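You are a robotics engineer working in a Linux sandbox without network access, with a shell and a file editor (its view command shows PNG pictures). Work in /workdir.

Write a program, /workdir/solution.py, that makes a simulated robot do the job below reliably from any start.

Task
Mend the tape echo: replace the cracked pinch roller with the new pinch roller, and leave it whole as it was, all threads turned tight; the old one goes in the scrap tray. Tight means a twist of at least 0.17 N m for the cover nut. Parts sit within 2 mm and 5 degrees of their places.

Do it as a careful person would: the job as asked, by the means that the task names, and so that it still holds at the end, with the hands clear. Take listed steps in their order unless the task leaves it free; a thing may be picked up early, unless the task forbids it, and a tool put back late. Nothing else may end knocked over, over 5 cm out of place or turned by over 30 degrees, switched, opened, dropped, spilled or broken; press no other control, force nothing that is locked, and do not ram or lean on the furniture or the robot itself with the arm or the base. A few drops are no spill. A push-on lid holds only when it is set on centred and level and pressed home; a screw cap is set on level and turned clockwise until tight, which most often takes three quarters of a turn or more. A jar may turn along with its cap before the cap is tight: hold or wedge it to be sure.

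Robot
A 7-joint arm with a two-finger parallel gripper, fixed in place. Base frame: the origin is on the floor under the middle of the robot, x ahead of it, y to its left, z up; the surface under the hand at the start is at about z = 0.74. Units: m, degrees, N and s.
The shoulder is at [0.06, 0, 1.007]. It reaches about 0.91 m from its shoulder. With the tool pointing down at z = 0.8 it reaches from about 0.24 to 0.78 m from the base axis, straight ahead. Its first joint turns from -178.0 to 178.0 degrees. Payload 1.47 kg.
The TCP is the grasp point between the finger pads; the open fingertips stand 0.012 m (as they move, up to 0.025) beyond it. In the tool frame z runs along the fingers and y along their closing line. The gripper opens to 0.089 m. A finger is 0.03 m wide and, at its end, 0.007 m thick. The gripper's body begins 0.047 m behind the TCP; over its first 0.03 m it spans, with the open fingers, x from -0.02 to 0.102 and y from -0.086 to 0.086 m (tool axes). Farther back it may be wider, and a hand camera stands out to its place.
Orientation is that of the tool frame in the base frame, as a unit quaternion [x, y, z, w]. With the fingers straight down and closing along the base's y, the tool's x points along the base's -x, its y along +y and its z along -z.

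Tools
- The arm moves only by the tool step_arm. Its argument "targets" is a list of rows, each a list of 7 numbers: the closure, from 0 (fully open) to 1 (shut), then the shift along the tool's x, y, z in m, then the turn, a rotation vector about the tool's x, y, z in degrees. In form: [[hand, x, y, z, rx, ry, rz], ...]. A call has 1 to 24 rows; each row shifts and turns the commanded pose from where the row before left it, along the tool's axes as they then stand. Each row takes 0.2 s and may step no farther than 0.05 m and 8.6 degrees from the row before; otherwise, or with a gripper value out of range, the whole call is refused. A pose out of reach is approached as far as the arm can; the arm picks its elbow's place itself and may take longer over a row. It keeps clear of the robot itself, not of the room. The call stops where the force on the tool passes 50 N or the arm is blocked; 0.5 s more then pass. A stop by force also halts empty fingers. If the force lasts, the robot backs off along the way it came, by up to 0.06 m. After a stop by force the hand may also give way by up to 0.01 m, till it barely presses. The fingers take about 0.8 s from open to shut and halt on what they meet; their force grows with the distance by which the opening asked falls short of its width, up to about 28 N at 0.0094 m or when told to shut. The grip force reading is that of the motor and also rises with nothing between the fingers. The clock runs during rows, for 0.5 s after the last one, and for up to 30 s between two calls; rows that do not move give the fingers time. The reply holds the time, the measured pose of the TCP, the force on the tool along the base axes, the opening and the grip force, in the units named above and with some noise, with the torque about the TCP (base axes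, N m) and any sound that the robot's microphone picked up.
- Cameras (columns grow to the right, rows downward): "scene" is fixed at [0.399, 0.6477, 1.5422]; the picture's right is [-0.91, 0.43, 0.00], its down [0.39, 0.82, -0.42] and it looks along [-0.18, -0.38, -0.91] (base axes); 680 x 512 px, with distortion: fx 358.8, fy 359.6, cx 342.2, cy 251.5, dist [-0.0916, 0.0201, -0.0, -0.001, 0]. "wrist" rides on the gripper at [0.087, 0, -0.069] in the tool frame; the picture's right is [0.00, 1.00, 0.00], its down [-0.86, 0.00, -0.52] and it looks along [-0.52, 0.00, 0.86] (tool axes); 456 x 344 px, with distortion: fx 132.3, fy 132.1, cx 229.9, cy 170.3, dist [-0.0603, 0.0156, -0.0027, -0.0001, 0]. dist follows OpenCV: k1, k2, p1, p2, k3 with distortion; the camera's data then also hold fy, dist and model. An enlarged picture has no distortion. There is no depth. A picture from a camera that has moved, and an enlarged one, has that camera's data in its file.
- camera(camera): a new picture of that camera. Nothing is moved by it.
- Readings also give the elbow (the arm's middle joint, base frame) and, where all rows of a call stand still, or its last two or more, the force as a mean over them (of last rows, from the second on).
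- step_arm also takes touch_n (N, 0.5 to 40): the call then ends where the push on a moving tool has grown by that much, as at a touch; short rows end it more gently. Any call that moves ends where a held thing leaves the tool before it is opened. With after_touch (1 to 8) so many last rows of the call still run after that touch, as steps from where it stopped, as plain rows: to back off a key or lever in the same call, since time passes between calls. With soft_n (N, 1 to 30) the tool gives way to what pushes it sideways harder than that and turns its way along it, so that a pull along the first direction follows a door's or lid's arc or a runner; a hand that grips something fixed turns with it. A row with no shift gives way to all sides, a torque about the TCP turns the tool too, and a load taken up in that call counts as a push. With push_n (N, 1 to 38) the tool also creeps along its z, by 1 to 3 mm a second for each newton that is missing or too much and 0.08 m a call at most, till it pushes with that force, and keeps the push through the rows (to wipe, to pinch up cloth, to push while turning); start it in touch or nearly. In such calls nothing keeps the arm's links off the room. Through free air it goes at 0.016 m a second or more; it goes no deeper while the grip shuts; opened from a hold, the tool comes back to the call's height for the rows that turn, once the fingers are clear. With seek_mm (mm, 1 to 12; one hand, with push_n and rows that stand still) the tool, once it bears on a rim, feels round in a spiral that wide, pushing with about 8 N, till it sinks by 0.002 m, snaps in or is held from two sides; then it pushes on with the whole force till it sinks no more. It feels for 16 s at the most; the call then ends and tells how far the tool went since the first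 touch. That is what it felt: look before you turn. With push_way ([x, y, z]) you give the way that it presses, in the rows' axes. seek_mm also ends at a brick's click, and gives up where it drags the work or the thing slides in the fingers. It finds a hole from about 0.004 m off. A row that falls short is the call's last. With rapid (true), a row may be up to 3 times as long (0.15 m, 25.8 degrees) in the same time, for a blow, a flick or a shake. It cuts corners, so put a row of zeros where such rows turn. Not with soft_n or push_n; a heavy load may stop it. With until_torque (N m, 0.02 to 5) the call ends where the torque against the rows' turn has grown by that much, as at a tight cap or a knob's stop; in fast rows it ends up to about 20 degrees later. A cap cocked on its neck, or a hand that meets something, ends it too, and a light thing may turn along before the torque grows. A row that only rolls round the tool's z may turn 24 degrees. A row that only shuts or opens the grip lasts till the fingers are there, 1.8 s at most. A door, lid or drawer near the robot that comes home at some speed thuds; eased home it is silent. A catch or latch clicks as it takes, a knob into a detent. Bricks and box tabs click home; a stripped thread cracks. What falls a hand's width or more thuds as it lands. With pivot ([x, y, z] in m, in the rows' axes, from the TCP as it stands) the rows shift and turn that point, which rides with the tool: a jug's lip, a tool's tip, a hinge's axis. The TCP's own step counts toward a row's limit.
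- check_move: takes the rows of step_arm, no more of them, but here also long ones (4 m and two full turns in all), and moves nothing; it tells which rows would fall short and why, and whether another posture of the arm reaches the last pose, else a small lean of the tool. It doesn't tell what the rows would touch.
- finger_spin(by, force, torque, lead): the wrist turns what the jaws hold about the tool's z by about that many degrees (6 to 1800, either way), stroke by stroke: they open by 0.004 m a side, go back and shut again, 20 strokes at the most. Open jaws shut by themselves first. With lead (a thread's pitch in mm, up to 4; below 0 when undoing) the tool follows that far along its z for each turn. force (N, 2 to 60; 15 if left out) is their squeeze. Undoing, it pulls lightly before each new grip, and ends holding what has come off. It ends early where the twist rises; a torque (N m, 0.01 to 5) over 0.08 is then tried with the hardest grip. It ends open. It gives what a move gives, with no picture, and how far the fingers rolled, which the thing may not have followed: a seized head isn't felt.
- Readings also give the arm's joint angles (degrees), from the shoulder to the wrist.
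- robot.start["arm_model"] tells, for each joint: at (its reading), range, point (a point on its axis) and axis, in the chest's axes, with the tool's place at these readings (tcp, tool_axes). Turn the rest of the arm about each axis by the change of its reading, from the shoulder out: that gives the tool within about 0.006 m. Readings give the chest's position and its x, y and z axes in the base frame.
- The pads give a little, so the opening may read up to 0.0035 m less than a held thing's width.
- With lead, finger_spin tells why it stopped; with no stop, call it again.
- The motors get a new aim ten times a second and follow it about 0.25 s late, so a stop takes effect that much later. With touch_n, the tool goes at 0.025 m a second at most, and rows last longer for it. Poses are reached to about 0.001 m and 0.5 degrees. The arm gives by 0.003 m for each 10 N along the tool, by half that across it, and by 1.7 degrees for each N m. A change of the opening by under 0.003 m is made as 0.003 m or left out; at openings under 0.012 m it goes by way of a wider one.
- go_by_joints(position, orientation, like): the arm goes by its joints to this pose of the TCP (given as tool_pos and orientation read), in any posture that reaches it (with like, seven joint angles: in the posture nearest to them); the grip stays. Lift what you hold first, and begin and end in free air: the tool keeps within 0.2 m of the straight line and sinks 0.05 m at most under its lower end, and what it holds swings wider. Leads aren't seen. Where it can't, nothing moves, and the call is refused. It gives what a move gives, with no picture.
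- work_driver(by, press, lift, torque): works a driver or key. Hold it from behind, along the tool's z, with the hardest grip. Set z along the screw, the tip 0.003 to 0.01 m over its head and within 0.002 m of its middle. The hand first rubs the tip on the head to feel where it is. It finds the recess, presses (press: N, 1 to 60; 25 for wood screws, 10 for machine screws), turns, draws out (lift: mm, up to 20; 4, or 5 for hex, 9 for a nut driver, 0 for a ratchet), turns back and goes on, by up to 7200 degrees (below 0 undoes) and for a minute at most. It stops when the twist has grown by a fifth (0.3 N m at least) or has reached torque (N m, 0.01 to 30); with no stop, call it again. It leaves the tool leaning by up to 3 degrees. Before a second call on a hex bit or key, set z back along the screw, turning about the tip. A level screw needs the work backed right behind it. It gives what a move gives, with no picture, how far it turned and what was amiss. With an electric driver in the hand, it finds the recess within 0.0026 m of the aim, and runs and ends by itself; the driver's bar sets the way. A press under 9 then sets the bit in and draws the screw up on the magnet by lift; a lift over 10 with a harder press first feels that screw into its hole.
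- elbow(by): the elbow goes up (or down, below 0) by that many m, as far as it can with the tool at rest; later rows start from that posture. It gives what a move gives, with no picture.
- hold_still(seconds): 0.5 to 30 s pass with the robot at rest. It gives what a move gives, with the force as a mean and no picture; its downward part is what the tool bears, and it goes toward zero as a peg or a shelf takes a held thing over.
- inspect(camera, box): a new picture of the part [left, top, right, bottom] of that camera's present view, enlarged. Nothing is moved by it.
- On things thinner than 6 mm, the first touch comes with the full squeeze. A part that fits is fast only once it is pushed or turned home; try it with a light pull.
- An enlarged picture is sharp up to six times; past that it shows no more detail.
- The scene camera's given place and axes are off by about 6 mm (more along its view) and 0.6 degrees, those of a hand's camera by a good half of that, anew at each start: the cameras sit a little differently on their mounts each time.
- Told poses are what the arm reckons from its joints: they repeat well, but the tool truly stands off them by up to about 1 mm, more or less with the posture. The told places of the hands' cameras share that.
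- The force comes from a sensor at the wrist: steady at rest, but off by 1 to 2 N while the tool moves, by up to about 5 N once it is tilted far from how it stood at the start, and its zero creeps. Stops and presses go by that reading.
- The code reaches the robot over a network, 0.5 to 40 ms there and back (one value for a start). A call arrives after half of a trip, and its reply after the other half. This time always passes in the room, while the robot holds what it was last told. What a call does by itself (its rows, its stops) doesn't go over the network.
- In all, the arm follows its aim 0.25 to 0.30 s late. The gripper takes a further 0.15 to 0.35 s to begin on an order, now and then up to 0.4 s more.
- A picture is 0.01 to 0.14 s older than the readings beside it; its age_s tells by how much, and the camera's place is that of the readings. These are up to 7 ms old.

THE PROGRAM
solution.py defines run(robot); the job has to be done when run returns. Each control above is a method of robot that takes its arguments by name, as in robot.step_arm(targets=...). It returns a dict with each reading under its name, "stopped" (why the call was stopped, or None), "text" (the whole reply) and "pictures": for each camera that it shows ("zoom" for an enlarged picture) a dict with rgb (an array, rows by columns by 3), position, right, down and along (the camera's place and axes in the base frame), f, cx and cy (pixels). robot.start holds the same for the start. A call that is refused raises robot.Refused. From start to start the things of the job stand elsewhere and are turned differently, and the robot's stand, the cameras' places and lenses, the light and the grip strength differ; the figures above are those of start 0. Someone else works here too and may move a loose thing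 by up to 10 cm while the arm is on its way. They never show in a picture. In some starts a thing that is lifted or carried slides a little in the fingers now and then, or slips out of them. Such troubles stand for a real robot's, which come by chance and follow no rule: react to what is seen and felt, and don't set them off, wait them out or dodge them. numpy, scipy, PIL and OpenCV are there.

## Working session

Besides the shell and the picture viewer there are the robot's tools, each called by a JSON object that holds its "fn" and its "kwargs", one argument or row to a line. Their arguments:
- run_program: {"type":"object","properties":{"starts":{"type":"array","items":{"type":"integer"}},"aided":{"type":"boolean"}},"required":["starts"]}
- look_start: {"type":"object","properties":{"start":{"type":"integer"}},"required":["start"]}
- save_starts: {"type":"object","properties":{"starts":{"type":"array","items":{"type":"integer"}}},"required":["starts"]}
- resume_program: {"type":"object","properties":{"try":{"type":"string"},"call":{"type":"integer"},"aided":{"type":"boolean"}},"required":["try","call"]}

Start 0 reads:
clock: 0.0
tool_pos: [0.1506, 0.4311, 1.1102]
orientation: [0.0, 1.0, 0.0, 0.0]
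force: [-0.1, 0.1, -0.2]
moment: [-0.01, -0.01, 0.0]
gripper_width: 0.0888
grip_force: 0.0
joint angles: [77.2, -6.8, 0.9, 100.9, 0.1, 85.9, -102.0]
elbow: [0.0629, 0.0169, 1.3039]
chest position: [-0.0, 0.0, 1.0071]
chest axes: [[1.0, 0.0, 0.0], [0.0, 1.0, 0.0], [0.0, 0.0, 1.0]]
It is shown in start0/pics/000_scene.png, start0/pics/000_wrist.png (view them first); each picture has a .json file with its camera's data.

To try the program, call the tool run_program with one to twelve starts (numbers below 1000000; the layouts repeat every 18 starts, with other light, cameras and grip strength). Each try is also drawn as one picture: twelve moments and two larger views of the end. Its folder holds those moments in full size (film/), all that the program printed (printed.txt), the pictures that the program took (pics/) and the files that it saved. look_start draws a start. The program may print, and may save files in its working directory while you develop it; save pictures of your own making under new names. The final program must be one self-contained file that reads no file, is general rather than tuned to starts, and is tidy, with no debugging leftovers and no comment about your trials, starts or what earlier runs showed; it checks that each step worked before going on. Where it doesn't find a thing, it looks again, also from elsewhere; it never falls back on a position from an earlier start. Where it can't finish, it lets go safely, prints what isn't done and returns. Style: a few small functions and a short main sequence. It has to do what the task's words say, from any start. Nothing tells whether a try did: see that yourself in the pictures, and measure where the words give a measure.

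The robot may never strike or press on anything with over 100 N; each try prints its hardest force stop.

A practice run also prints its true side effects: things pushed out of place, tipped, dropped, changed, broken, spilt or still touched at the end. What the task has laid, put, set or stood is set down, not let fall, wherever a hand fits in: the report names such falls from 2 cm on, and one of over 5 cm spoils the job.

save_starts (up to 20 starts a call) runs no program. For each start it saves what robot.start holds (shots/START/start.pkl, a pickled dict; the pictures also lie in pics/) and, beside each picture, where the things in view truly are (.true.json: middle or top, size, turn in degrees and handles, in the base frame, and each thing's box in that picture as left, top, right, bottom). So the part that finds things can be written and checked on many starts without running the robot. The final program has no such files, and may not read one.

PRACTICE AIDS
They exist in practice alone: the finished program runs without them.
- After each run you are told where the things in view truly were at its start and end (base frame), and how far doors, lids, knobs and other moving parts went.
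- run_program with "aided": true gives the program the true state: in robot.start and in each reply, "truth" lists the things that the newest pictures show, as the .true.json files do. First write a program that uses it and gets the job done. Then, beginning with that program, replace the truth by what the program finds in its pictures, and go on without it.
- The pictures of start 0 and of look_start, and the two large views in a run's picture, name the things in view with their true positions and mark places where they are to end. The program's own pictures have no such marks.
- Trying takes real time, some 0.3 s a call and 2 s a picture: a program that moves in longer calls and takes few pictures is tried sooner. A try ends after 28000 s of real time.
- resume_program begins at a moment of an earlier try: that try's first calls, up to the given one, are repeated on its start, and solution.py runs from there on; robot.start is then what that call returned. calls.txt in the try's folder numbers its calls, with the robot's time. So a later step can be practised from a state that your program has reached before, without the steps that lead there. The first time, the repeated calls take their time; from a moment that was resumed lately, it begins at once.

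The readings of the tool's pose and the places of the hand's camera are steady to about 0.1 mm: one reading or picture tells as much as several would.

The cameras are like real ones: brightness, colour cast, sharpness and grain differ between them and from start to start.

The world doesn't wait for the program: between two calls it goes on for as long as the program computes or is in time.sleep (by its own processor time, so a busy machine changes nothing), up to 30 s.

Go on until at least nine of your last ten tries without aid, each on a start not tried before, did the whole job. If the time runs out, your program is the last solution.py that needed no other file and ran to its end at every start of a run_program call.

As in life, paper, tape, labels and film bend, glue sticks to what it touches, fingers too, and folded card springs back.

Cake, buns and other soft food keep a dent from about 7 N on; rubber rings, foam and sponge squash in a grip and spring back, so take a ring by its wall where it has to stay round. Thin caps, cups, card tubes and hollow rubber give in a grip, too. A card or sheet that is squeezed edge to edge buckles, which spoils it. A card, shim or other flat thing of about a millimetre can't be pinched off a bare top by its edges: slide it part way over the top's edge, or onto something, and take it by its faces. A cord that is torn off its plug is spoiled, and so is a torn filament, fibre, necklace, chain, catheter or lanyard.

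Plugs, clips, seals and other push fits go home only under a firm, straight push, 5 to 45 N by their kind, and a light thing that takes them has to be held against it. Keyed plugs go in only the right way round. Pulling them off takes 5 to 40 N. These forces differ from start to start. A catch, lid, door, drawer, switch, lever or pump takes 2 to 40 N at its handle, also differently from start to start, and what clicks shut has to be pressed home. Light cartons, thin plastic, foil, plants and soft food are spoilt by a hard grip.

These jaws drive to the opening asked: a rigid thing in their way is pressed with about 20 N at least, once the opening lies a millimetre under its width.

```bash
cd /workdir; ls -laR . | head -50; cat start0/pics/*.json; nproc; free -g; python3 -c "import cv2, scipy, numpy; print(cv2.__version__, scipy.__version__, numpy.__version__)"; pip list 2>/dev/null
```

```text
.:
total 16
drwxr-xr-x  4 agent agent 4096 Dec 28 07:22 .
drwxr-xr-x 22 root  root  4096 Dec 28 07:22 ..
drwxr-xr-x  2 agent agent 4096 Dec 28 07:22 pics
drwxr-xr-x  3 agent agent 4096 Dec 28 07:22 start0

./pics:
total 8
drwxr-xr-x 2 agent agent 4096 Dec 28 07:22 .
drwxr-xr-x 4 agent agent 4096 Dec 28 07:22 ..

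./start0:
total 12
drwxr-xr-x 3 agent agent 4096 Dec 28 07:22 .
drwxr-xr-x 4 agent agent 4096 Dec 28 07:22 ..
drwxr-xr-x 2 agent agent 4096 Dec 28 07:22 pics

./start0/pics:
total 784
drwxr-xr-x 2 agent agent   4096 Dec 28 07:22 .
drwxr-xr-x 3 agent agent   4096 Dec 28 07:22 ..
-rw-r--r-- 1 agent agent    272 Jan  1  1970 000_scene.json
-rw-r--r-- 1 agent agent 544765 Jan  1  1970 000_scene.png
-rw-r--r-- 1 agent agent    276 Jan  1  1970 000_wrist.json
-rw-r--r-- 1 agent agent 239634 Jan  1  1970 000_wrist.png
{"position": [0.399, 0.6477, 1.5422], "right": [-0.905, 0.4254, 0.0], "down": [0.3865, 0.8222, -0.4178], "along": [-0.1777, -0.3781, -0.9085], "f": 358.8, "cx": 342.2, "cy": 251.5, "fy": 359.6, "dist": [-0.0916, 0.0201, -0.0, -0.001, 0], "model": "radial", "age_s": 0.032}{"position": [0.0627, 0.4323, 1.1794], "right": [0.0009, 1.0, -0.0017], "down": [0.8563, 0.0002, 0.5164], "along": [0.5164, -0.0019, -0.8563], "f": 132.3, "cx": 229.9, "cy": 170.3, "fy": 132.1, "dist": [-0.0603, 0.0156, -0.0027, -0.0001, 0], "model": "radial", "age_s": 0.034}2
               total        used        free      shared  buff/cache   available
Mem:               3           0           3           0           0           3
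Swap:              0           0           0
4.12.0 1.16.1 2.3.5
```

View /workdir/start0/pics/000_scene.png

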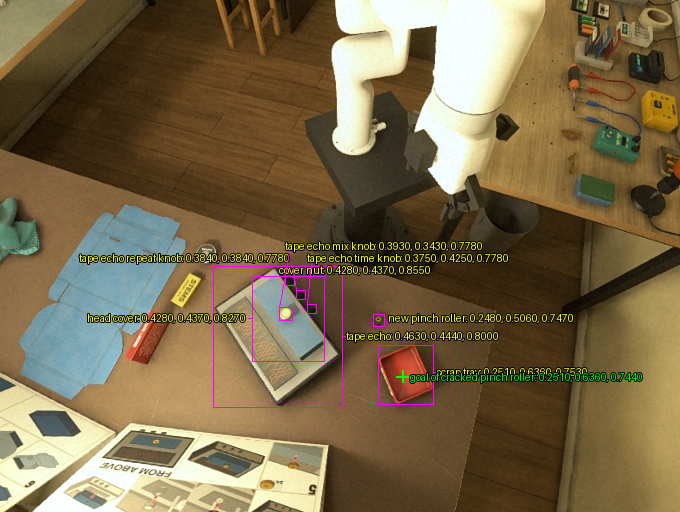

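View /workdir/start0/pics/000_wrist.png

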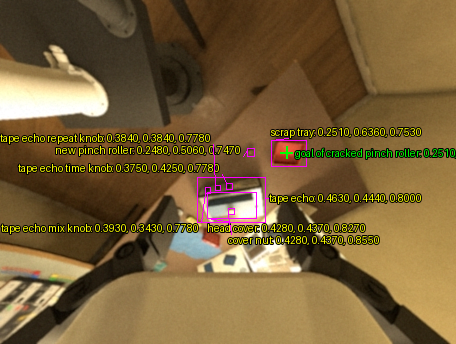

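{"fn": "save_starts", "kwargs": {
  "starts": [0,1,2,3,4,5,6,7,8,9,10,11,12,13,14,15,16,17]
}}

```text
shots/0: start.pkl, pics/000_scene.true.json, pics/000_wrist.true.json
shots/1: start.pkl, pics/000_scene.true.json, pics/000_wrist.true.json
shots/2: start.pkl, pics/000_scene.true.json, pics/000_wrist.true.json
shots/3: start.pkl, pics/000_scene.true.json, pics/000_wrist.true.json
shots/4: start.pkl, pics/000_scene.true.json, pics/000_wrist.true.json
shots/5: start.pkl, pics/000_scene.true.json, pics/000_wrist.true.json
shots/6: start.pkl, pics/000_scene.true.json, pics/000_wrist.true.json
shots/7: start.pkl, pics/000_scene.true.json, pics/000_wrist.true.json
shots/8: start.pkl, pics/000_scene.true.json, pics/000_wrist.true.json
shots/9: start.pkl, pics/000_scene.true.json, pics/000_wrist.true.json
shots/10: start.pkl, pics/000_scene.true.json, pics/000_wrist.true.json
shots/11: start.pkl, pics/000_scene.true.json, pics/000_wrist.true.json
shots/12: start.pkl, pics/000_scene.true.json, pics/000_wrist.true.json
shots/13: start.pkl, pics/000_scene.true.json, pics/000_wrist.true.json
shots/14: start.pkl, pics/000_scene.true.json, pics/000_wrist.true.json
shots/15: start.pkl, pics/000_scene.true.json, pics/000_wrist.true.json
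shots/16: start.pkl, pics/000_scene.true.json, pics/000_wrist.true.json
shots/17: start.pkl, pics/000_scene.true.json, pics/000_wrist.true.json
```

```bash
cd /workdir; ls -R shots/0; cat shots/0/pics/000_scene.true.json; echo; python3 -c "
import pickle
d=pickle.load(open('shots/0/start.pkl','rb'))
for k,v in d.items():
    if k=='pictures':
        for c,p in v.items():
            print(c,{a:(b if a!='rgb' else b.shape) for a,b in p.items()})
    else: print(k,':',v)
"
```

```text
shots/0:
pics
start.pkl

shots/0/pics:
000_scene.json
000_scene.png
000_scene.true.json
000_wrist.json
000_wrist.png
000_wrist.true.json
{"time_s": 0.0, "things": [{"name": "tape echo", "centre": [0.463, 0.444, 0.8], "size": [0.25, 0.165, 0.121], "yaw": -78.0, "tilt": 0, "foot_top_z": [0.74, 0.861], "box": [213, 266, 342, 407]}, {"name": "new pinch roller", "centre": [0.248, 0.506, 0.747], "size": [0.023, 0.023, 0.014], "yaw": -134.0, "tilt": 0, "foot_top_z": [0.74, 0.754], "box": [373, 314, 384, 326]}, {"name": "head cover", "centre": [0.428, 0.437, 0.827], "size": [0.17, 0.056, 0.042], "yaw": -78.0, "tilt": 0, "foot_top_z": [0.806, 0.848], "box": [252, 276, 324, 361]}, {"name": "cover nut", "centre": [0.428, 0.437, 0.855], "size": [0.024, 0.024, 0.014], "yaw": -78.0, "tilt": 0, "foot_top_z": [0.848, 0.862], "box": [279, 307, 292, 320]}, {"name": "scrap tray", "top": [0.251, 0.636, 0.744], "size": [0.092, 0.076], "yaw": 86.0}, {"name": "tape echo time knob", "centre": [0.375, 0.425, 0.778], "handles": [[0.374, 0.425, 0.778]], "moves": "turns", "axis": [0.98, 0.21, 0.0], "pivot": [0.382, 0.427, 0.778], "now": 135.0, "shut_open": [0.0, 270.0], "box": [307, 304, 316, 313]}, {"name": "tape echo repeat knob", "centre": [0.384, 0.384, 0.778], "handles": [[0.383, 0.384, 0.778]], "moves": "turns",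 "axis": [0.98, 0.21, 0.0], "pivot": [0.391, 0.386, 0.778], "now": 135.0, "shut_open": [0.0, 270.0], "box": [296, 290, 305, 299]}, {"name": "tape echo mix knob", "centre": [0.393, 0.343, 0.778], "handles": [[0.392, 0.343, 0.778]], "moves": "turns", "axis": [0.98, 0.21, 0.0], "pivot": [0.399, 0.345, 0.778], "now": 135.0, "shut_open": [0.0, 270.0], "box": [285, 276, 294, 285]}, {"name": "scrap tray", "centre": [0.251, 0.636, 0.753], "size": [0.1, 0.085, 0.026], "yaw": 86.0, "tilt": 0, "foot_top_z": [0.74, 0.766], "box": [378, 345, 433, 404]}]}
stopped : None
text : clock: 0.0
tool_pos: [0.1506, 0.4311, 1.1102]
orientation: [0.0, 1.0, 0.0, 0.0]
force: [-0.1, 0.1, -0.2]
moment: [-0.01, -0.01, 0.0]
gripper_width: 0.0888
grip_force: 0.0
joint angles: [77.2, -6.8, 0.9, 100.9, 0.1, 85.9, -102.0]
elbow: [0.0629, 0.0169, 1.3039]
chest position: [-0.0, 0.0, 1.0071]
chest axes: [[1.0, 0.0, 0.0], [0.0, 1.0, 0.0], [0.0, 0.0, 1.0]]
clock : 0.0
tool_pos : [0.1506, 0.4311, 1.1102]
orientation : [0.0, 1.0, 0.0, 0.0]
force : [-0.1, 0.1, -0.2]
moment : [-0.01, -0.01, 0.0]
gripper_width : 0.0888
grip_force : 0.0
joint angles : [77.2, -6.8, 0.9, 100.9, 0.1, 85.9, -102.0]
elbow : [0.0629, 0.0169, 1.3039]
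chest position : [-0.0, 0.0, 1.0071]
chest axes : [[1.0, 0.0, 0.0], [0.0, 1.0, 0.0], [0.0, 0.0, 1.0]]
scene {'position': array([0.399 , 0.6477, 1.5422]), 'right': array([-0.905 ,  0.4254,  0.    ]), 'down': array([ 0.3865,  0.8222, -0.4178]), 'along': array([-0.1777, -0.3781, -0.9085]), 'f': 358.8, 'cx': 342.2, 'cy': 251.5, 'fy': 359.6, 'dist': array([-0.0916,  0.0201, -0.    , -0.001 ,  0.    ]), 'model': 'radial', 'age_s': 0.032, 'rgb': (512, 680, 3)}
wrist {'position': array([0.0627, 0.4323, 1.1794]), 'right': array([ 9.0e-04,  1.0e+00, -1.7e-03]), 'down': array([8.563e-01, 2.000e-04, 5.164e-01]), 'along': array([ 0.5164, -0.0019, -0.8563]), 'f': 132.3, 'cx': 229.9, 'cy': 170.3, 'fy': 132.1, 'dist': array([-0.0603,  0.0156, -0.0027, -0.0001,  0.    ]), 'model': 'radial', 'age_s': 0.034, 'rgb': (344, 456, 3)}
arm_model : {'at': [77.15, -6.79, 0.9, 100.88, 0.13, 85.93, -101.95], 'range': [[-175.0, 175.0], [-116.0, 118.0], [-175.0, 175.0], [-3.0, 181.0], [-175.0, 175.0], [-95.0, 178.0], [-175.0, 175.0]], 'point': [[0.06, 0.0, 0.0], [0.06, 0.0, 0.0], [0.0523, -0.0338, 0.2909], [0.0631, 0.0172, 0.2972], [0.1349, 0.3569, 0.35], [0.1349, 0.3569, 0.35], [0.1506, 0.4312, 0.253]], 'axis': [[0.0, 0.0, 1.0], [-0.975, 0.2223, 0.0], [-0.0263, -0.1153, 0.993], [-0.9783, 0.2071, -0.0019], [0.2067, 0.9758, -0.0713], [-0.9783, 0.2072, 0.0004], [-0.0004, -0.0002, -1.0]], 'slides': [False, False, False, False, False, False, False], 'tcp': [0.1505, 0.4312, 0.1032], 'tool_axes': [[-1.0, 0.0002, 0.0004], [0.0002, 1.0, -0.0002], [-0.0004, -0.0002, -1.0]]}
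```

```bash
cd /workdir; mkdir -p dev; python3 -c "
import cv2, numpy as np
for g in range(3):
    ims=[cv2.imread(f'shots/{i}/pics/000_scene.png') for i in range(6*g,6*g+6)]
    print([i.shape for i in ims])
    ims=[cv2.resize(i,(680,512)) for i in ims]
    cv2.imwrite(f'dev/scenes{g}.png',np.vstack([np.hstack(ims[:3]),np.hstack(ims[3:])]))
"
```

```text
[(512, 680, 3), (512, 680, 3), (512, 680, 3), (512, 680, 3), (512, 680, 3), (512, 680, 3)]
[(512, 680, 3), (512, 680, 3), (512, 680, 3), (512, 680, 3), (512, 680, 3), (512, 680, 3)]
[(512, 680, 3), (512, 680, 3), (512, 680, 3), (512, 680, 3), (512, 680, 3), (512, 680, 3)]
```

View /workdir/dev/scenes0.png

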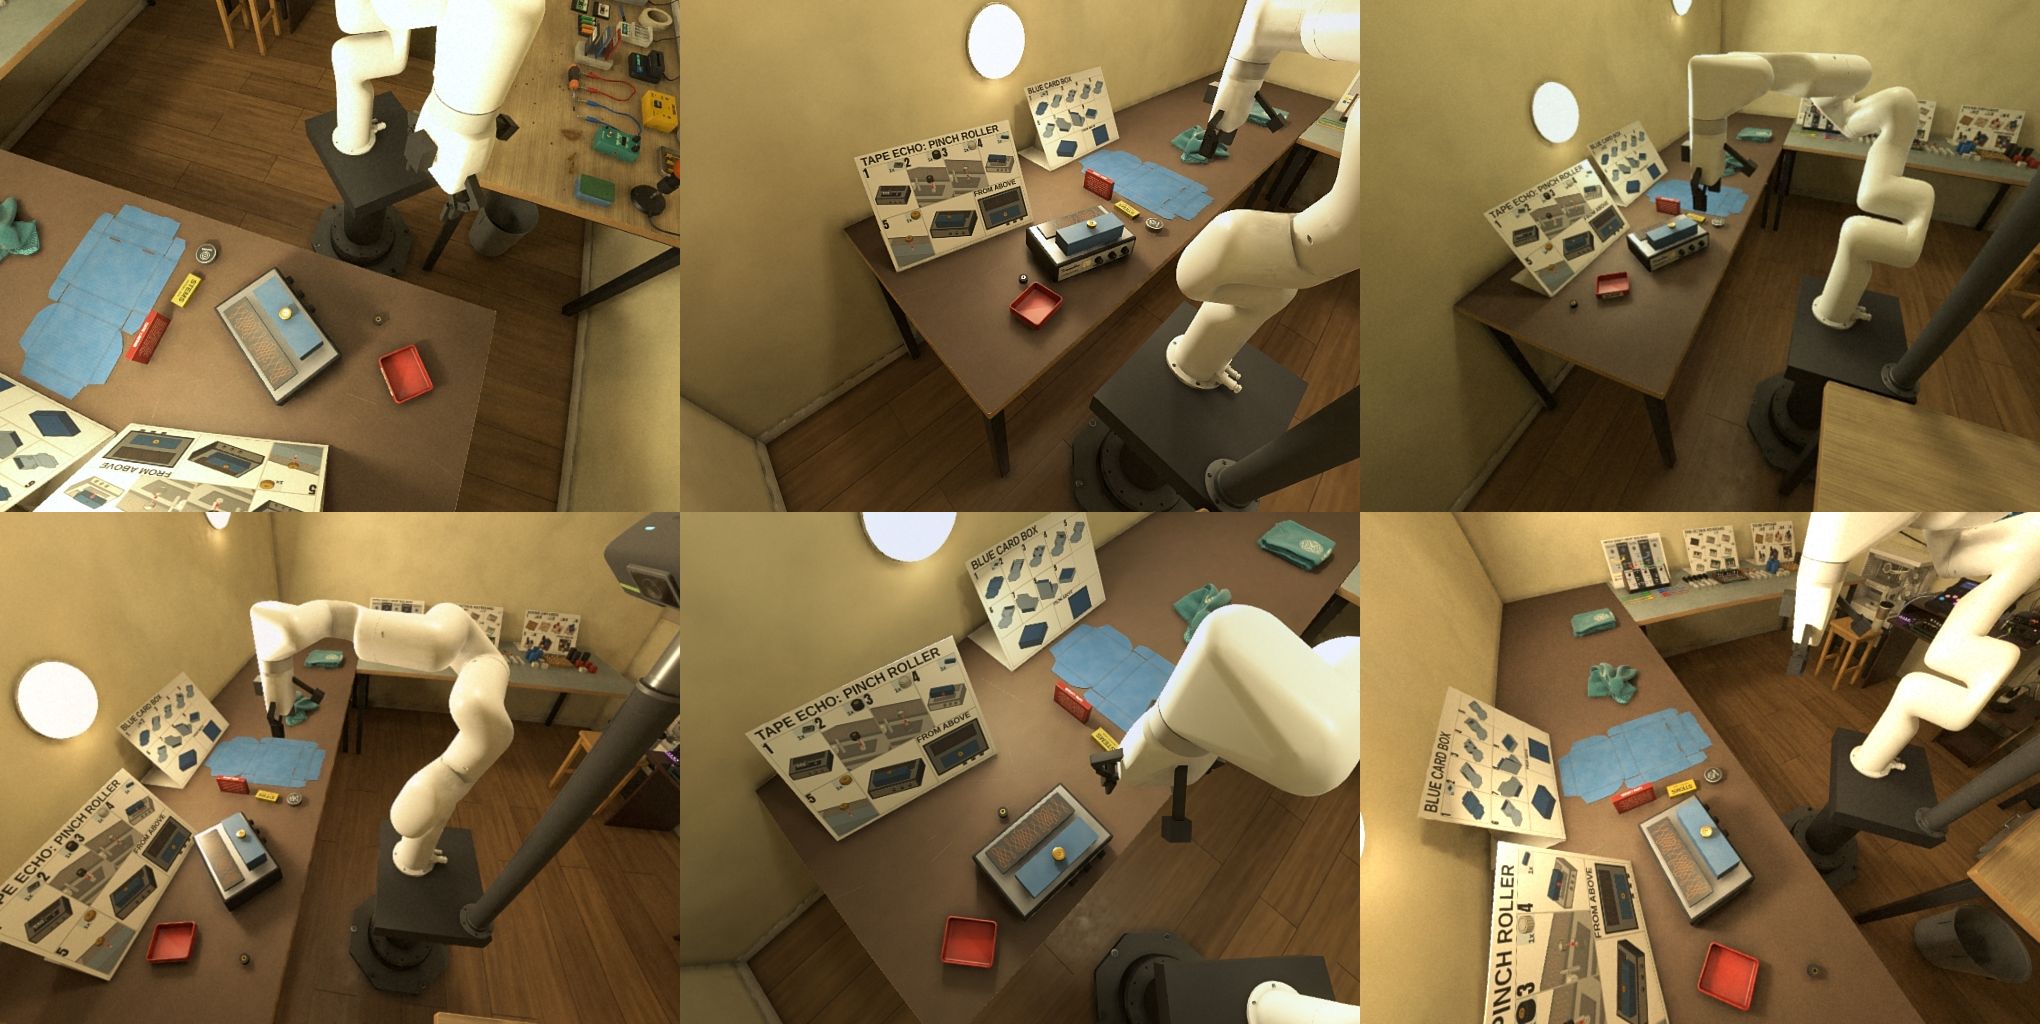

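View /workdir/dev/scenes1.png

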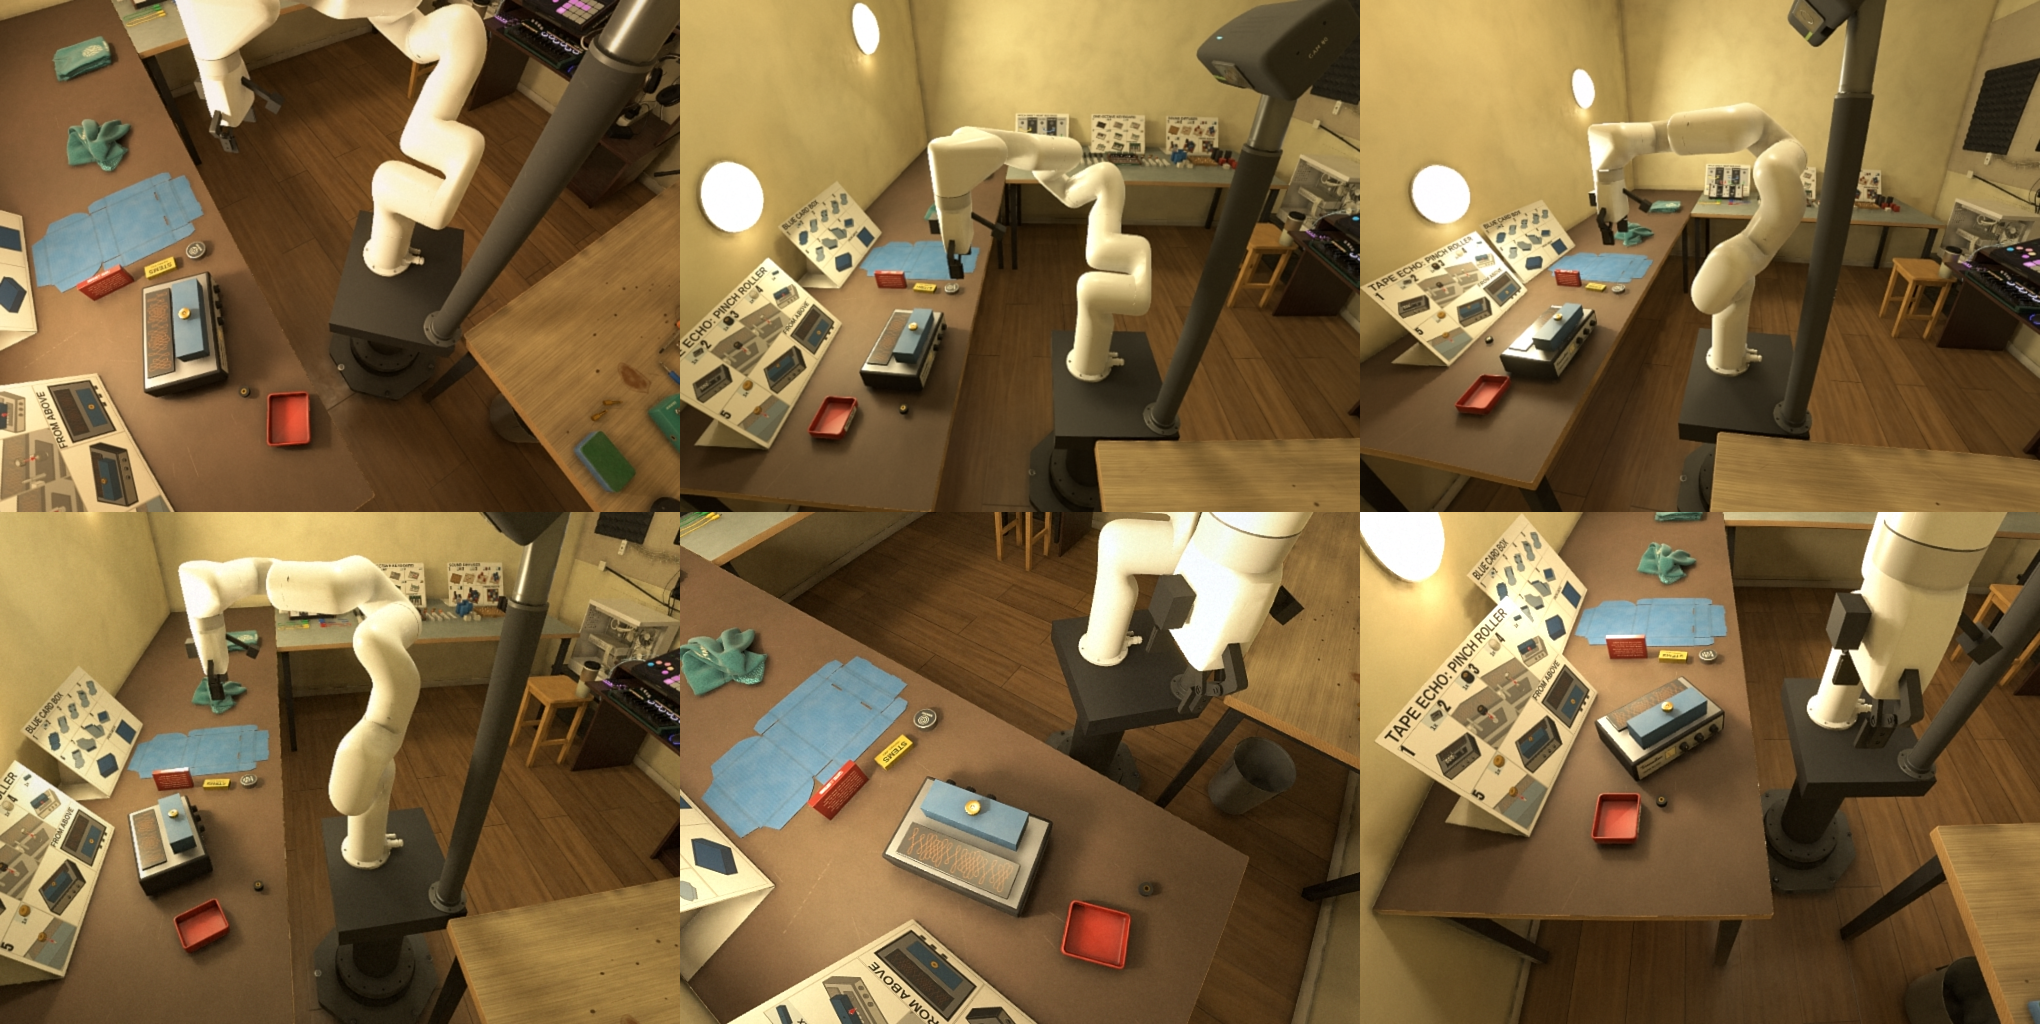

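View /workdir/dev/scenes2.png

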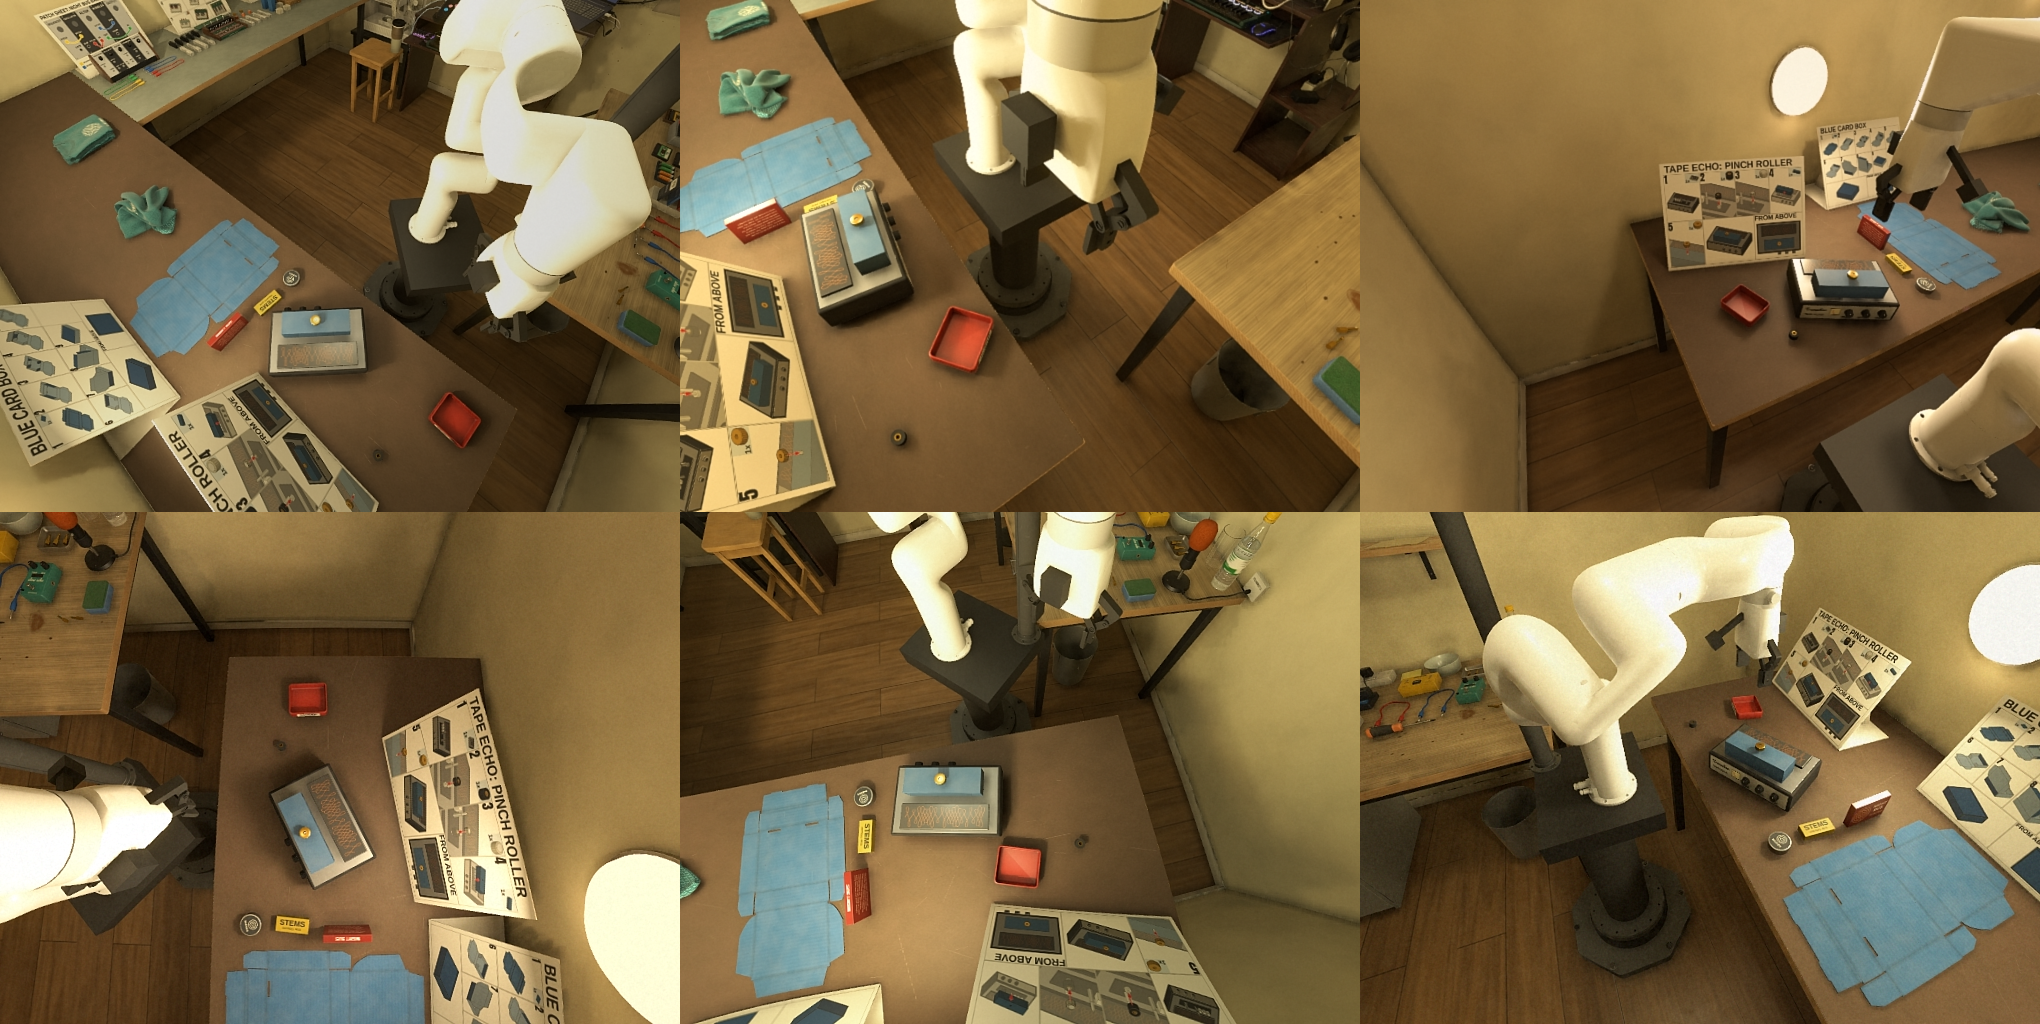

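```bash
cd /workdir; python3 -c "
import pickle, json, numpy as np
for i in range(18):
    d=pickle.load(open(f'shots/{i}/start.pkl','rb'))
    t=json.load(open(f'shots/{i}/pics/000_scene.true.json'))['things']
    s=d['pictures']['scene']
    print(i,'tool',d['tool_pos'],d['orientation'],d['joint angles'],'chest',d['chest position'],'cam',s['position'],s['along'],s['f'], d['pictures']['wrist']['f'])
    for x in t:
        if 'knob' in x['name'] or 'top' in x: continue
        print('    ',x['name'],x['centre'],x['size'],x['yaw'],x['foot_top_z'])
"
```

```text
0 tool [0.1506, 0.4311, 1.1102] [0.0, 1.0, 0.0, 0.0] [77.2, -6.8, 0.9, 100.9, 0.1, 85.9, -102.0] chest [-0.0, 0.0, 1.0071] cam [0.399  0.6477 1.5422] [-0.1777 -0.3781 -0.9085] 358.8 132.3
     tape echo [0.463, 0.444, 0.8] [0.25, 0.165, 0.121] -78.0 [0.74, 0.861]
     new pinch roller [0.248, 0.506, 0.747] [0.023, 0.023, 0.014] -134.0 [0.74, 0.754]
     head cover [0.428, 0.437, 0.827] [0.17, 0.056, 0.042] -78.0 [0.806, 0.848]
     cover nut [0.428, 0.437, 0.855] [0.024, 0.024, 0.014] -78.0 [0.848, 0.862]
     scrap tray [0.251, 0.636, 0.753] [0.1, 0.085, 0.026] 86.0 [0.74, 0.766]
1 tool [0.2738, -0.2727, 1.0634] [-0.001, 1.0, 0.002, 0.001] [-51.6, -25.8, -0.3, 125.8, 0.0, 80.0, 128.0] chest [-0.0001, 0.0001, 1.0069] cam [0.0531 0.4972 1.3835] [ 0.5354 -0.4801 -0.6949] 341.4 132.3
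     tape echo [0.458, -0.072, 0.8] [0.25, 0.165, 0.121] -106.0 [0.74, 0.861]
     new pinch roller [0.475, 0.119, 0.747] [0.023, 0.023, 0.014] -58.0 [0.74, 0.754]
     head cover [0.424, -0.062, 0.827] [0.17, 0.056, 0.042] -106.0 [0.806, 0.848]
     cover nut [0.424, -0.062, 0.855] [0.024, 0.024, 0.014] -106.0 [0.848, 0.862]
     badge tin [0.37, -0.315, 0.749] [0.051, 0.051, 0.018] -78.0 [0.74, 0.758]Traceback (most recent call last):
  File "<string>", line 10, in <module>
    print('    ',x['name'],x['centre'],x['size'],x['yaw'],x['foot_top_z'])
                                       ~^^^^^^^^
KeyError: 'size'
```

```bash
cd /workdir; python3 -c "
import pickle, json, numpy as np
names=set()
for i in range(18):
    d=pickle.load(open(f'shots/{i}/start.pkl','rb'))
    t=json.load(open(f'shots/{i}/pics/000_scene.true.json'))['things']
    s=d['pictures']['scene']
    print(i,'tool',d['tool_pos'],d['joint angles'],'chest z',d['chest position'][2],'cam',s['position'],s['f'], d['pictures']['wrist']['f'])
    out=''
    for x in t:
        names.add(x['name'])
        if x['name'] in ('tape echo','new pinch roller','cover nut','scrap tray') and 'centre' in x:
            out+=f\" | {x['name']} {x['centre']} {x['yaw']}\"
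    print('   ',out)
print(names)
"
python3 - <<'E'
import json
for i in (1,):
    for x in json.load(open(f'/workdir/shots/{i}/pics/000_scene.true.json'))['things']: 
        x.pop('box',None); print(x)
E
```

```text
0 tool [0.1506, 0.4311, 1.1102] [77.2, -6.8, 0.9, 100.9, 0.1, 85.9, -102.0] chest z 1.0071 cam [0.399  0.6477 1.5422] 358.8 132.3
     | tape echo [0.463, 0.444, 0.8] -78.0 | new pinch roller [0.248, 0.506, 0.747] -134.0 | cover nut [0.428, 0.437, 0.855] -78.0 | scrap tray [0.251, 0.636, 0.753] 86.0
1 tool [0.2738, -0.2727, 1.0634] [-51.6, -25.8, -0.3, 125.8, 0.0, 80.0, 128.0] chest z 1.0069 cam [0.0531 0.4972 1.3835] 341.4 132.3
     | tape echo [0.458, -0.072, 0.8] -106.0 | new pinch roller [0.475, 0.119, 0.747] -58.0 | cover nut [0.424, -0.062, 0.855] -106.0
2 tool [0.4308, 0.0689, 1.0757] [84.9, -40.8, -51.9, 116.8, -31.1, 91.1, -139.9] chest z 1.0071 cam [0.2216 0.6457 1.3839] 293.8 132.3
     | tape echo [0.641, -0.106, 0.8] -123.0 | new pinch roller [0.783, 0.246, 0.747] 127.0 | cover nut [0.611, -0.087, 0.855] -123.0 | scrap tray [0.714, 0.141, 0.753] -146.0
3 tool [0.4483, -0.1124, 1.1138] [-42.0, -14.9, 21.8, 107.1, 5.5, 86.8, 158.9] chest z 1.007 cam [0.2206 0.4957 1.5436] 296.4 132.3
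     | tape echo [0.575, 0.094, 0.8] -44.0 | new pinch roller [0.465, 0.337, 0.747] 75.0 | cover nut [0.551, 0.069, 0.855] -44.0
4 tool [0.4203, 0.3291, 1.0704] [40.3, 1.8, 2.2, 97.9, -0.1, 80.3, -137.5] chest z 1.0069 cam [0.2225 0.5    1.5309] 360.8 132.3
     | tape echo [0.39, 0.454, 0.8] -49.0 | new pinch roller [0.481, 0.541, 0.747] -48.0 | cover nut [0.364, 0.43, 0.855] -49.0
5 tool [0.3765, 0.1068, 1.0958] [68.5, -36.0, -34.5, 120.9, -19.5, 90.2, -140.5] chest z 1.007 cam [0.4012 0.6466 1.3828] 261.0 132.3
     | tape echo [0.492, 0.457, 0.8] -39.0 | new pinch roller [0.189, 0.599, 0.747] -23.0 | cover nut [0.47, 0.43, 0.855] -39.0
6 tool [0.407, -0.0316, 1.0586] [71.6, -51.4, -49.7, 123.3, -36.7, 94.6, -148.2] chest z 1.007 cam [0.0517 0.493  1.5357] 361.3 132.3
     | tape echo [0.477, 0.328, 0.8] -60.0 | new pinch roller [0.3, 0.414, 0.747] -93.0 | cover nut [0.446, 0.31, 0.855] -60.0
7 tool [0.3916, -0.0034, 1.086] [81.5, -57.3, -46.3, 120.4, -38.7, 103.2, -138.3] chest z 1.0069 cam [0.2202 0.6451 1.5331] 344.3 132.3
     | tape echo [0.588, -0.016, 0.8] -93.0 | new pinch roller [0.544, 0.167, 0.747] 36.0 | cover nut [0.552, -0.014, 0.855] -93.0
8 tool [0.3851, -0.0702, 1.087] [-33.4, -29.5, 15.7, 123.6, 7.7, 85.1, 159.7] chest z 1.0069 cam [0.0508 0.6447 1.3738] 290.3 132.3
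     | tape echo [0.592, 0.024, 0.8] -91.0 | new pinch roller [0.821, 0.042, 0.747] 98.0 | cover nut [0.556, 0.024, 0.855] -91.0
9 tool [0.388, -0.2522, 1.1125] [-38.6, -11.9, 0.9, 105.7, 0.2, 86.2, 142.1] chest z 1.007 cam [0.2193 0.6455 1.5438] 393.8 132.3
     | tape echo [0.568, -0.074, 0.8] -69.0 | new pinch roller [0.336, 0.076, 0.747] 115.0 | cover nut [0.535, -0.086, 0.855] -69.0
10 tool [0.1627, 0.3917, 1.0785] [75.1, -14.2, 0.2, 113.5, 0.0, 80.8, -104.6] chest z 1.0071 cam [0.3995 0.6471 1.3824] 354.8 132.3
     | tape echo [0.454, 0.449, 0.8] -33.0 | new pinch roller [0.169, 0.584, 0.747] -104.0 | cover nut [0.435, 0.42, 0.855] -33.0 | scrap tray [0.276, 0.635, 0.753] -26.0
11 tool [0.2236, 0.3699, 1.1192] [65.5, -13.5, 0.6, 106.1, 0.1, 87.4, -113.8] chest z 1.007 cam [0.4    0.6465 1.3828] 365.0 132.3
     | tape echo [0.485, 0.074, 0.8] -142.0 | new pinch roller [0.475, 0.263, 0.747] 79.0 | cover nut [0.463, 0.102, 0.855] -142.0
12 tool [0.1477, 0.3718, 1.0977] [76.3, -18.3, 0.4, 114.0, 0.1, 84.3, -103.4] chest z 1.0072 cam [0.3997 0.4971 1.5424] 286.2 132.3
     | tape echo [0.449, 0.346, 0.8] -3.0 | new pinch roller [0.327, 0.624, 0.747] -36.0 | cover nut [0.447, 0.311, 0.855] -3.0 | scrap tray [0.127, 0.57, 0.753] 131.0
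13 tool [0.2343, 0.4754, 1.1234] [69.5, 7.0, 0.4, 82.7, -0.1, 90.2, -110.1] chest z 1.007 cam [0.3982 0.6473 1.3826] 374.6 132.3
     | tape echo [0.447, 0.119, 0.8] -97.0 | new pinch roller [0.513, 0.474, 0.747] 156.0 | cover nut [0.412, 0.123, 0.855] -97.0 | scrap tray [0.35, 0.387, 0.753] -141.0
14 tool [0.3565, -0.0058, 1.0917] [75.9, -59.7, -40.6, 124.3, -35.5, 105.0, -138.0] chest z 1.0071 cam [0.0541 0.4983 1.3836] 318.4 132.3
     | tape echo [0.448, -0.052, 0.8] -115.0 | new pinch roller [0.386, 0.128, 0.747] -122.0 | cover nut [0.415, -0.038, 0.855] -115.0 | scrap tray [0.508, 0.196, 0.753] 23.0
15 tool [0.2388, 0.3257, 1.1377] [60.3, -18.9, 0.7, 107.9, 0.2, 91.1, -119.1] chest z 1.007 cam [0.3992 0.5008 1.5418] 310.4 132.3
     | tape echo [0.367, 0.468, 0.8] -19.0 | new pinch roller [0.146, 0.536, 0.747] -97.0 | cover nut [0.356, 0.435, 0.855] -19.0
16 tool [0.0832, 0.363, 1.0439] [85.4, -22.4, 0.8, 126.3, 0.3, 76.1, -94.0] chest z 1.007 cam [0.3986 0.4991 1.3819] 259.8 132.3
     | tape echo [0.436, 0.308, 0.8] -56.0 | new pinch roller [0.343, 0.622, 0.747] -119.0 | cover nut [0.406, 0.288, 0.855] -56.0
17 tool [0.4023, -0.0724, 1.0427] [68.0, -55.4, -51.6, 125.3, -40.4, 95.1, -151.9] chest z 1.007 cam [ 0.0517 -0.6458  1.3833] 343.7 132.3
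     | tape echo [0.449, -0.098, 0.8] -62.0 | new pinch roller [0.349, 0.173, 0.747] 59.0 | cover nut [0.418, -0.115, 0.855] -62.0 | scrap tray [0.545, 0.184, 0.753] -104.0
{'scrap tray', 'cover nut', 'blue card box wall top', 'blue card box left side', 'blue card box left back ear', 'blue card box left front ear', 'badge tin', 'tape echo mix knob', 'blue card box inner wall', 'memory stick pack', 'tape echo repeat knob', 'blue card box front wall', 'tape echo', 'tape echo time knob', 'head cover', 'new pinch roller', 'cased cassette'}
{'name': 'tape echo', 'centre': [0.458, -0.072, 0.8], 'size': [0.25, 0.165, 0.121], 'yaw': -106.0, 'tilt': 0, 'foot_top_z': [0.74, 0.861]}
{'name': 'new pinch roller', 'centre': [0.475, 0.119, 0.747], 'size': [0.023, 0.023, 0.014], 'yaw': -58.0, 'tilt': 0, 'foot_top_z': [0.74, 0.754]}
{'name': 'head cover', 'centre': [0.424, -0.062, 0.827], 'size': [0.17, 0.056, 0.042], 'yaw': -106.0, 'tilt': 0, 'foot_top_z': [0.806, 0.848]}
{'name': 'cover nut', 'centre': [0.424, -0.062, 0.855], 'size': [0.024, 0.024, 0.014], 'yaw': -106.0, 'tilt': 0, 'foot_top_z': [0.848, 0.862]}
{'name': 'scrap tray', 'top': [0.39, 0.155, 0.744], 'size': [0.092, 0.076], 'yaw': 99.0}
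{'name': 'tape echo mix knob', 'centre': [0.349, -0.129, 0.778], 'handles': [[0.348, -0.128, 0.778]], 'moves': 'turns', 'axis': [0.96, -0.27, 0.0], 'pivot': [0.355, -0.13, 0.778], 'now': 135.0, 'shut_open': [0.0, 270.0]}
{'name': 'badge tin', 'centre': [0.37, -0.315, 0.749], 'size': [0.051, 0.051, 0.018], 'yaw': -78.0, 'tilt': 0, 'foot_top_z': [0.74, 0.758]}
{'name': 'tape echo repeat knob', 'centre': [0.36, -0.088, 0.778], 'handles': [[0.359, -0.088, 0.778]], 'moves': 'turns', 'axis': [0.96, -0.27, 0.0], 'pivot': [0.367, -0.09, 0.778], 'now': 135.0, 'shut_open': [0.0, 270.0]}
{'name': 'blue card box left front ear', 'centre': [0.382, -0.401, 0.741], 'handles': [[0.359, -0.41, 0.741]], 'moves': 'turns', 'axis': [0.0, 1.0, 0.0], 'pivot': [0.41, -0.4, 0.741], 'now': -0.0, 'shut_open': [90.0, 0.0]}
{'name': 'memory stick pack', 'centre': [0.47, -0.315, 0.748], 'size': [0.078, 0.034, 0.017], 'yaw': -6.0, 'tilt': 0, 'foot_top_z': [0.74, 0.757]}
{'name': 'tape echo time knob', 'centre': [0.372, -0.048, 0.778], 'handles': [[0.37, -0.047, 0.778]], 'moves': 'turns', 'axis': [0.96, -0.27, 0.0], 'pivot': [0.378, -0.05, 0.778], 'now': 135.0, 'shut_open': [0.0, 270.0]}
{'name': 'blue card box left side', 'centre': [0.483, -0.401, 0.741], 'moves': 'turns', 'axis': [1.0, 0.0, 0.0], 'pivot': [0.483, -0.423, 0.741], 'now': 0.0, 'shut_open': [90.0, 0.0]}
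{'name': 'blue card box inner wall', 'centre': [0.333, -0.52, 0.741], 'handles': [[0.319, -0.52, 0.741]], 'moves': 'turns', 'axis': [0.0, 1.0, 0.0], 'pivot': [0.355, -0.52, 0.741], 'now': 0.0, 'shut_open': [90.0, 0.0]}
{'name': 'blue card box wall top', 'centre': [0.358, -0.52, 0.741], 'moves': 'turns', 'axis': [0.0, 1.0, 0.0], 'pivot': [0.362, -0.52, 0.741], 'now': -0.0, 'shut_open': [90.0, 0.0]}
{'name': 'blue card box front wall', 'centre': [0.384, -0.52, 0.741], 'moves': 'turns', 'axis': [0.0, 1.0, 0.0], 'pivot': [0.407, -0.52, 0.741], 'now': -0.0, 'shut_open': [90.0, 0.0]}
{'name': 'cased cassette', 'centre': [0.6, -0.329, 0.775], 'size': [0.109, 0.07, 0.017], 'yaw': 0.0, 'tilt': 90, 'foot_top_z': [0.74, 0.81]}
```

```bash
cd /workdir; cat > solution.py <<'E'
import numpy as np
def run(robot):
    for box in ([60,120,330,340],[140,170,280,270],[270,260,450,420],[300,280,345,320]):
        r=robot.inspect(camera="scene", box=box)
        print(r['text'])
        print({k:(v if k!='rgb' else v.shape) for k,v in r['pictures']['zoom'].items()})
    r=robot.inspect(camera="wrist", box=[130,100,330,250])
    print({k:(v if k!='rgb' else v.shape) for k,v in r['pictures']['zoom'].items()})
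    r=robot.step_arm(targets=[[0,0,0,0,0,0,0]])
    print(r.keys(), r['pictures'].keys())
    print(r['text'])
    print([a for a in dir(robot) if not a.startswith('_')])
E
```

```text
(no output)
```

{"fn": "run_program", "kwargs": {
  "starts": [4]
}}

```text
start 4: the program ran to its end; ended at 1 s after 6 calls; force stops 0; side effects: none; picture: runs/002_start4/film.png
truly, at the start (base frame, m): tape echo middle [0.39, 0.454, 0.8], turned -49.0 degrees; new pinch roller middle [0.481, 0.541, 0.747], turned -48.0 degrees; head cover middle [0.364, 0.43, 0.827], turned -49.0 degrees; cover nut middle [0.364, 0.43, 0.855], turned -49.0 degrees; scrap tray top [0.211, 0.602, 0.744], turned -96.0 degrees; tape echo mix knob middle [0.378, 0.331, 0.778], turned to 135.0 degrees (shut 0.0, open 270.0); tape echo repeat knob middle [0.35, 0.363, 0.778], turned to 135.0 degrees (shut 0.0, open 270.0); tape echo time knob middle [0.323, 0.395, 0.778], turned to 135.0 degrees (shut 0.0, open 270.0); badge tin middle [0.59, 0.216, 0.749], turned -33.0 degrees; memory stick pack middle [0.661, 0.286, 0.748], turned 39.0 degrees; blue card box left front ear middle [0.659, 0.163, 0.741], turned to -0.0 degrees (shut 90.0, open 0.0)
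truly, at the end (base frame, m): tape echo middle [0.39, 0.454, 0.8], turned -49.0 degrees; new pinch roller middle [0.481, 0.541, 0.747], turned -48.0 degrees; head cover middle [0.364, 0.43, 0.827], turned -49.0 degrees; cover nut middle [0.364, 0.43, 0.855], turned -49.0 degrees; scrap tray top [0.211, 0.602, 0.744], turned -96.0 degrees; tape echo mix knob middle [0.378, 0.331, 0.778], turned to 135.0 degrees (shut 0.0, open 270.0); tape echo repeat knob middle [0.35, 0.363, 0.778], turned to 135.0 degrees (shut 0.0, open 270.0); tape echo time knob middle [0.323, 0.395, 0.778], turned to 135.0 degrees (shut 0.0, open 270.0); badge tin middle [0.59, 0.216, 0.749], turned -33.0 degrees; memory stick pack middle [0.661, 0.286, 0.748], turned 39.0 degrees; blue card box left front ear middle [0.659, 0.163, 0.741], turned to -0.0 degrees (shut 90.0, open 0.0)
truly, parts that move: tape echo mix knob turns from 0 (shut) to 270 (open) degrees: 135 at the start, 135 to 135 on the way, 135 at the end; tape echo repeat knob turns from 0 (shut) to 270 (open) degrees: 135 at the start, 135 to 135 on the way, 135 at the end; tape echo time knob turns from 0 (shut) to 270 (open) degrees: 135 at the start, 135 to 135 on the way, 135 at the end; blue card box left front ear turns from 90 (shut) to 0 (open) degrees: -0 at the start, -0 to -0 on the way, -0 at the end
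2.20 times; it has an f, cx and cy of its own
{'position': array([0.2225, 0.5   , 1.5309]), 'right': array([-0.0132, -0.9999,  0.    ]), 'down': array([-0.9016,  0.0119, -0.4324]), 'along': array([ 0.4324, -0.0057, -0.9017]), 'f': 793.8, 'cx': 683.6, 'cy': 307.3, 'age_s': 0.031, 'rgb': (513, 680, 3)}
4.65 times; it has an f, cx and cy of its own
{'position': array([0.2225, 0.5   , 1.5309]), 'right': array([-0.0132, -0.9999,  0.    ]), 'down': array([-0.9016,  0.0119, -0.4324]), 'along': array([ 0.4324, -0.0057, -0.9017]), 'f': 1677.6, 'cx': 969.8, 'cy': 407.3, 'age_s': 0.028, 'rgb': (513, 680, 3)}
3.12 times; it has an f, cx and cy of its own
{'position': array([0.2225, 0.5   , 1.5309]), 'right': array([-0.0132, -0.9999,  0.    ]), 'down': array([-0.9016,  0.0119, -0.4324]), 'along': array([ 0.4324, -0.0057, -0.9017]), 'f': 1125.4, 'cx': 281.8, 'cy': -26.6, 'age_s': 0.035, 'rgb': (513, 680, 3)}
12.76 times; it has an f, cx and cy of its own
{'position': array([0.2225, 0.5   , 1.5309]), 'right': array([-0.0132, -0.9999,  0.    ]), 'down': array([-0.9016,  0.0119, -0.4324]), 'along': array([ 0.4324, -0.0057, -0.9017]), 'f': 4604.1, 'cx': 591.9, 'cy': -362.9, 'age_s': 0.032, 'rgb': (513, 680, 3)}
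{'position': array([0.3356, 0.3293, 1.1392]), 'right': array([ 0.002,  1.   , -0.001]), 'down': array([ 0.8554, -0.0011,  0.5179]), 'along': array([ 0.5179, -0.0019, -0.8554]), 'f': 286.7, 'cx': 227.6, 'cy': 160.9, 'age_s': 0.044, 'rgb': (347, 456, 3)}
dict_keys(['stopped', 'text', 'clock', 'tool_pos', 'orientation', 'force', 'mean force', 'moment', 'gripper_width', 'grip_force', 'joint angles', 'elbow', "joints allow a turn about the tool's z of", 'chest position', 'chest axes', 'pictures']) dict_keys([])
clock: 0.9
tool_pos: [0.4203, 0.3291, 1.0705]
orientation: [0.0, 1.0, 0.0, 0.0]
force: [0.1, 0.1, -0.1]
mean force: [-0.02, 0.0, 0.05]
moment: [-0.01, 0.01, 0.0]
gripper_width: 0.0888
grip_force: 0.0
joint angles: [40.3, 1.8, 2.2, 97.9, -0.1, 80.3, -137.5]
elbow: [0.1057, 0.0409, 1.298]
joints allow a turn about the tool's z of: [310.0, -30.0]
chest position: [-0.0001, 0.0, 1.0069]
chest axes: [[1.0, 0.0, 0.0], [0.0, 1.0, 0.0], [0.0, 0.0, 1.0]]
['Refused', 'start']
```

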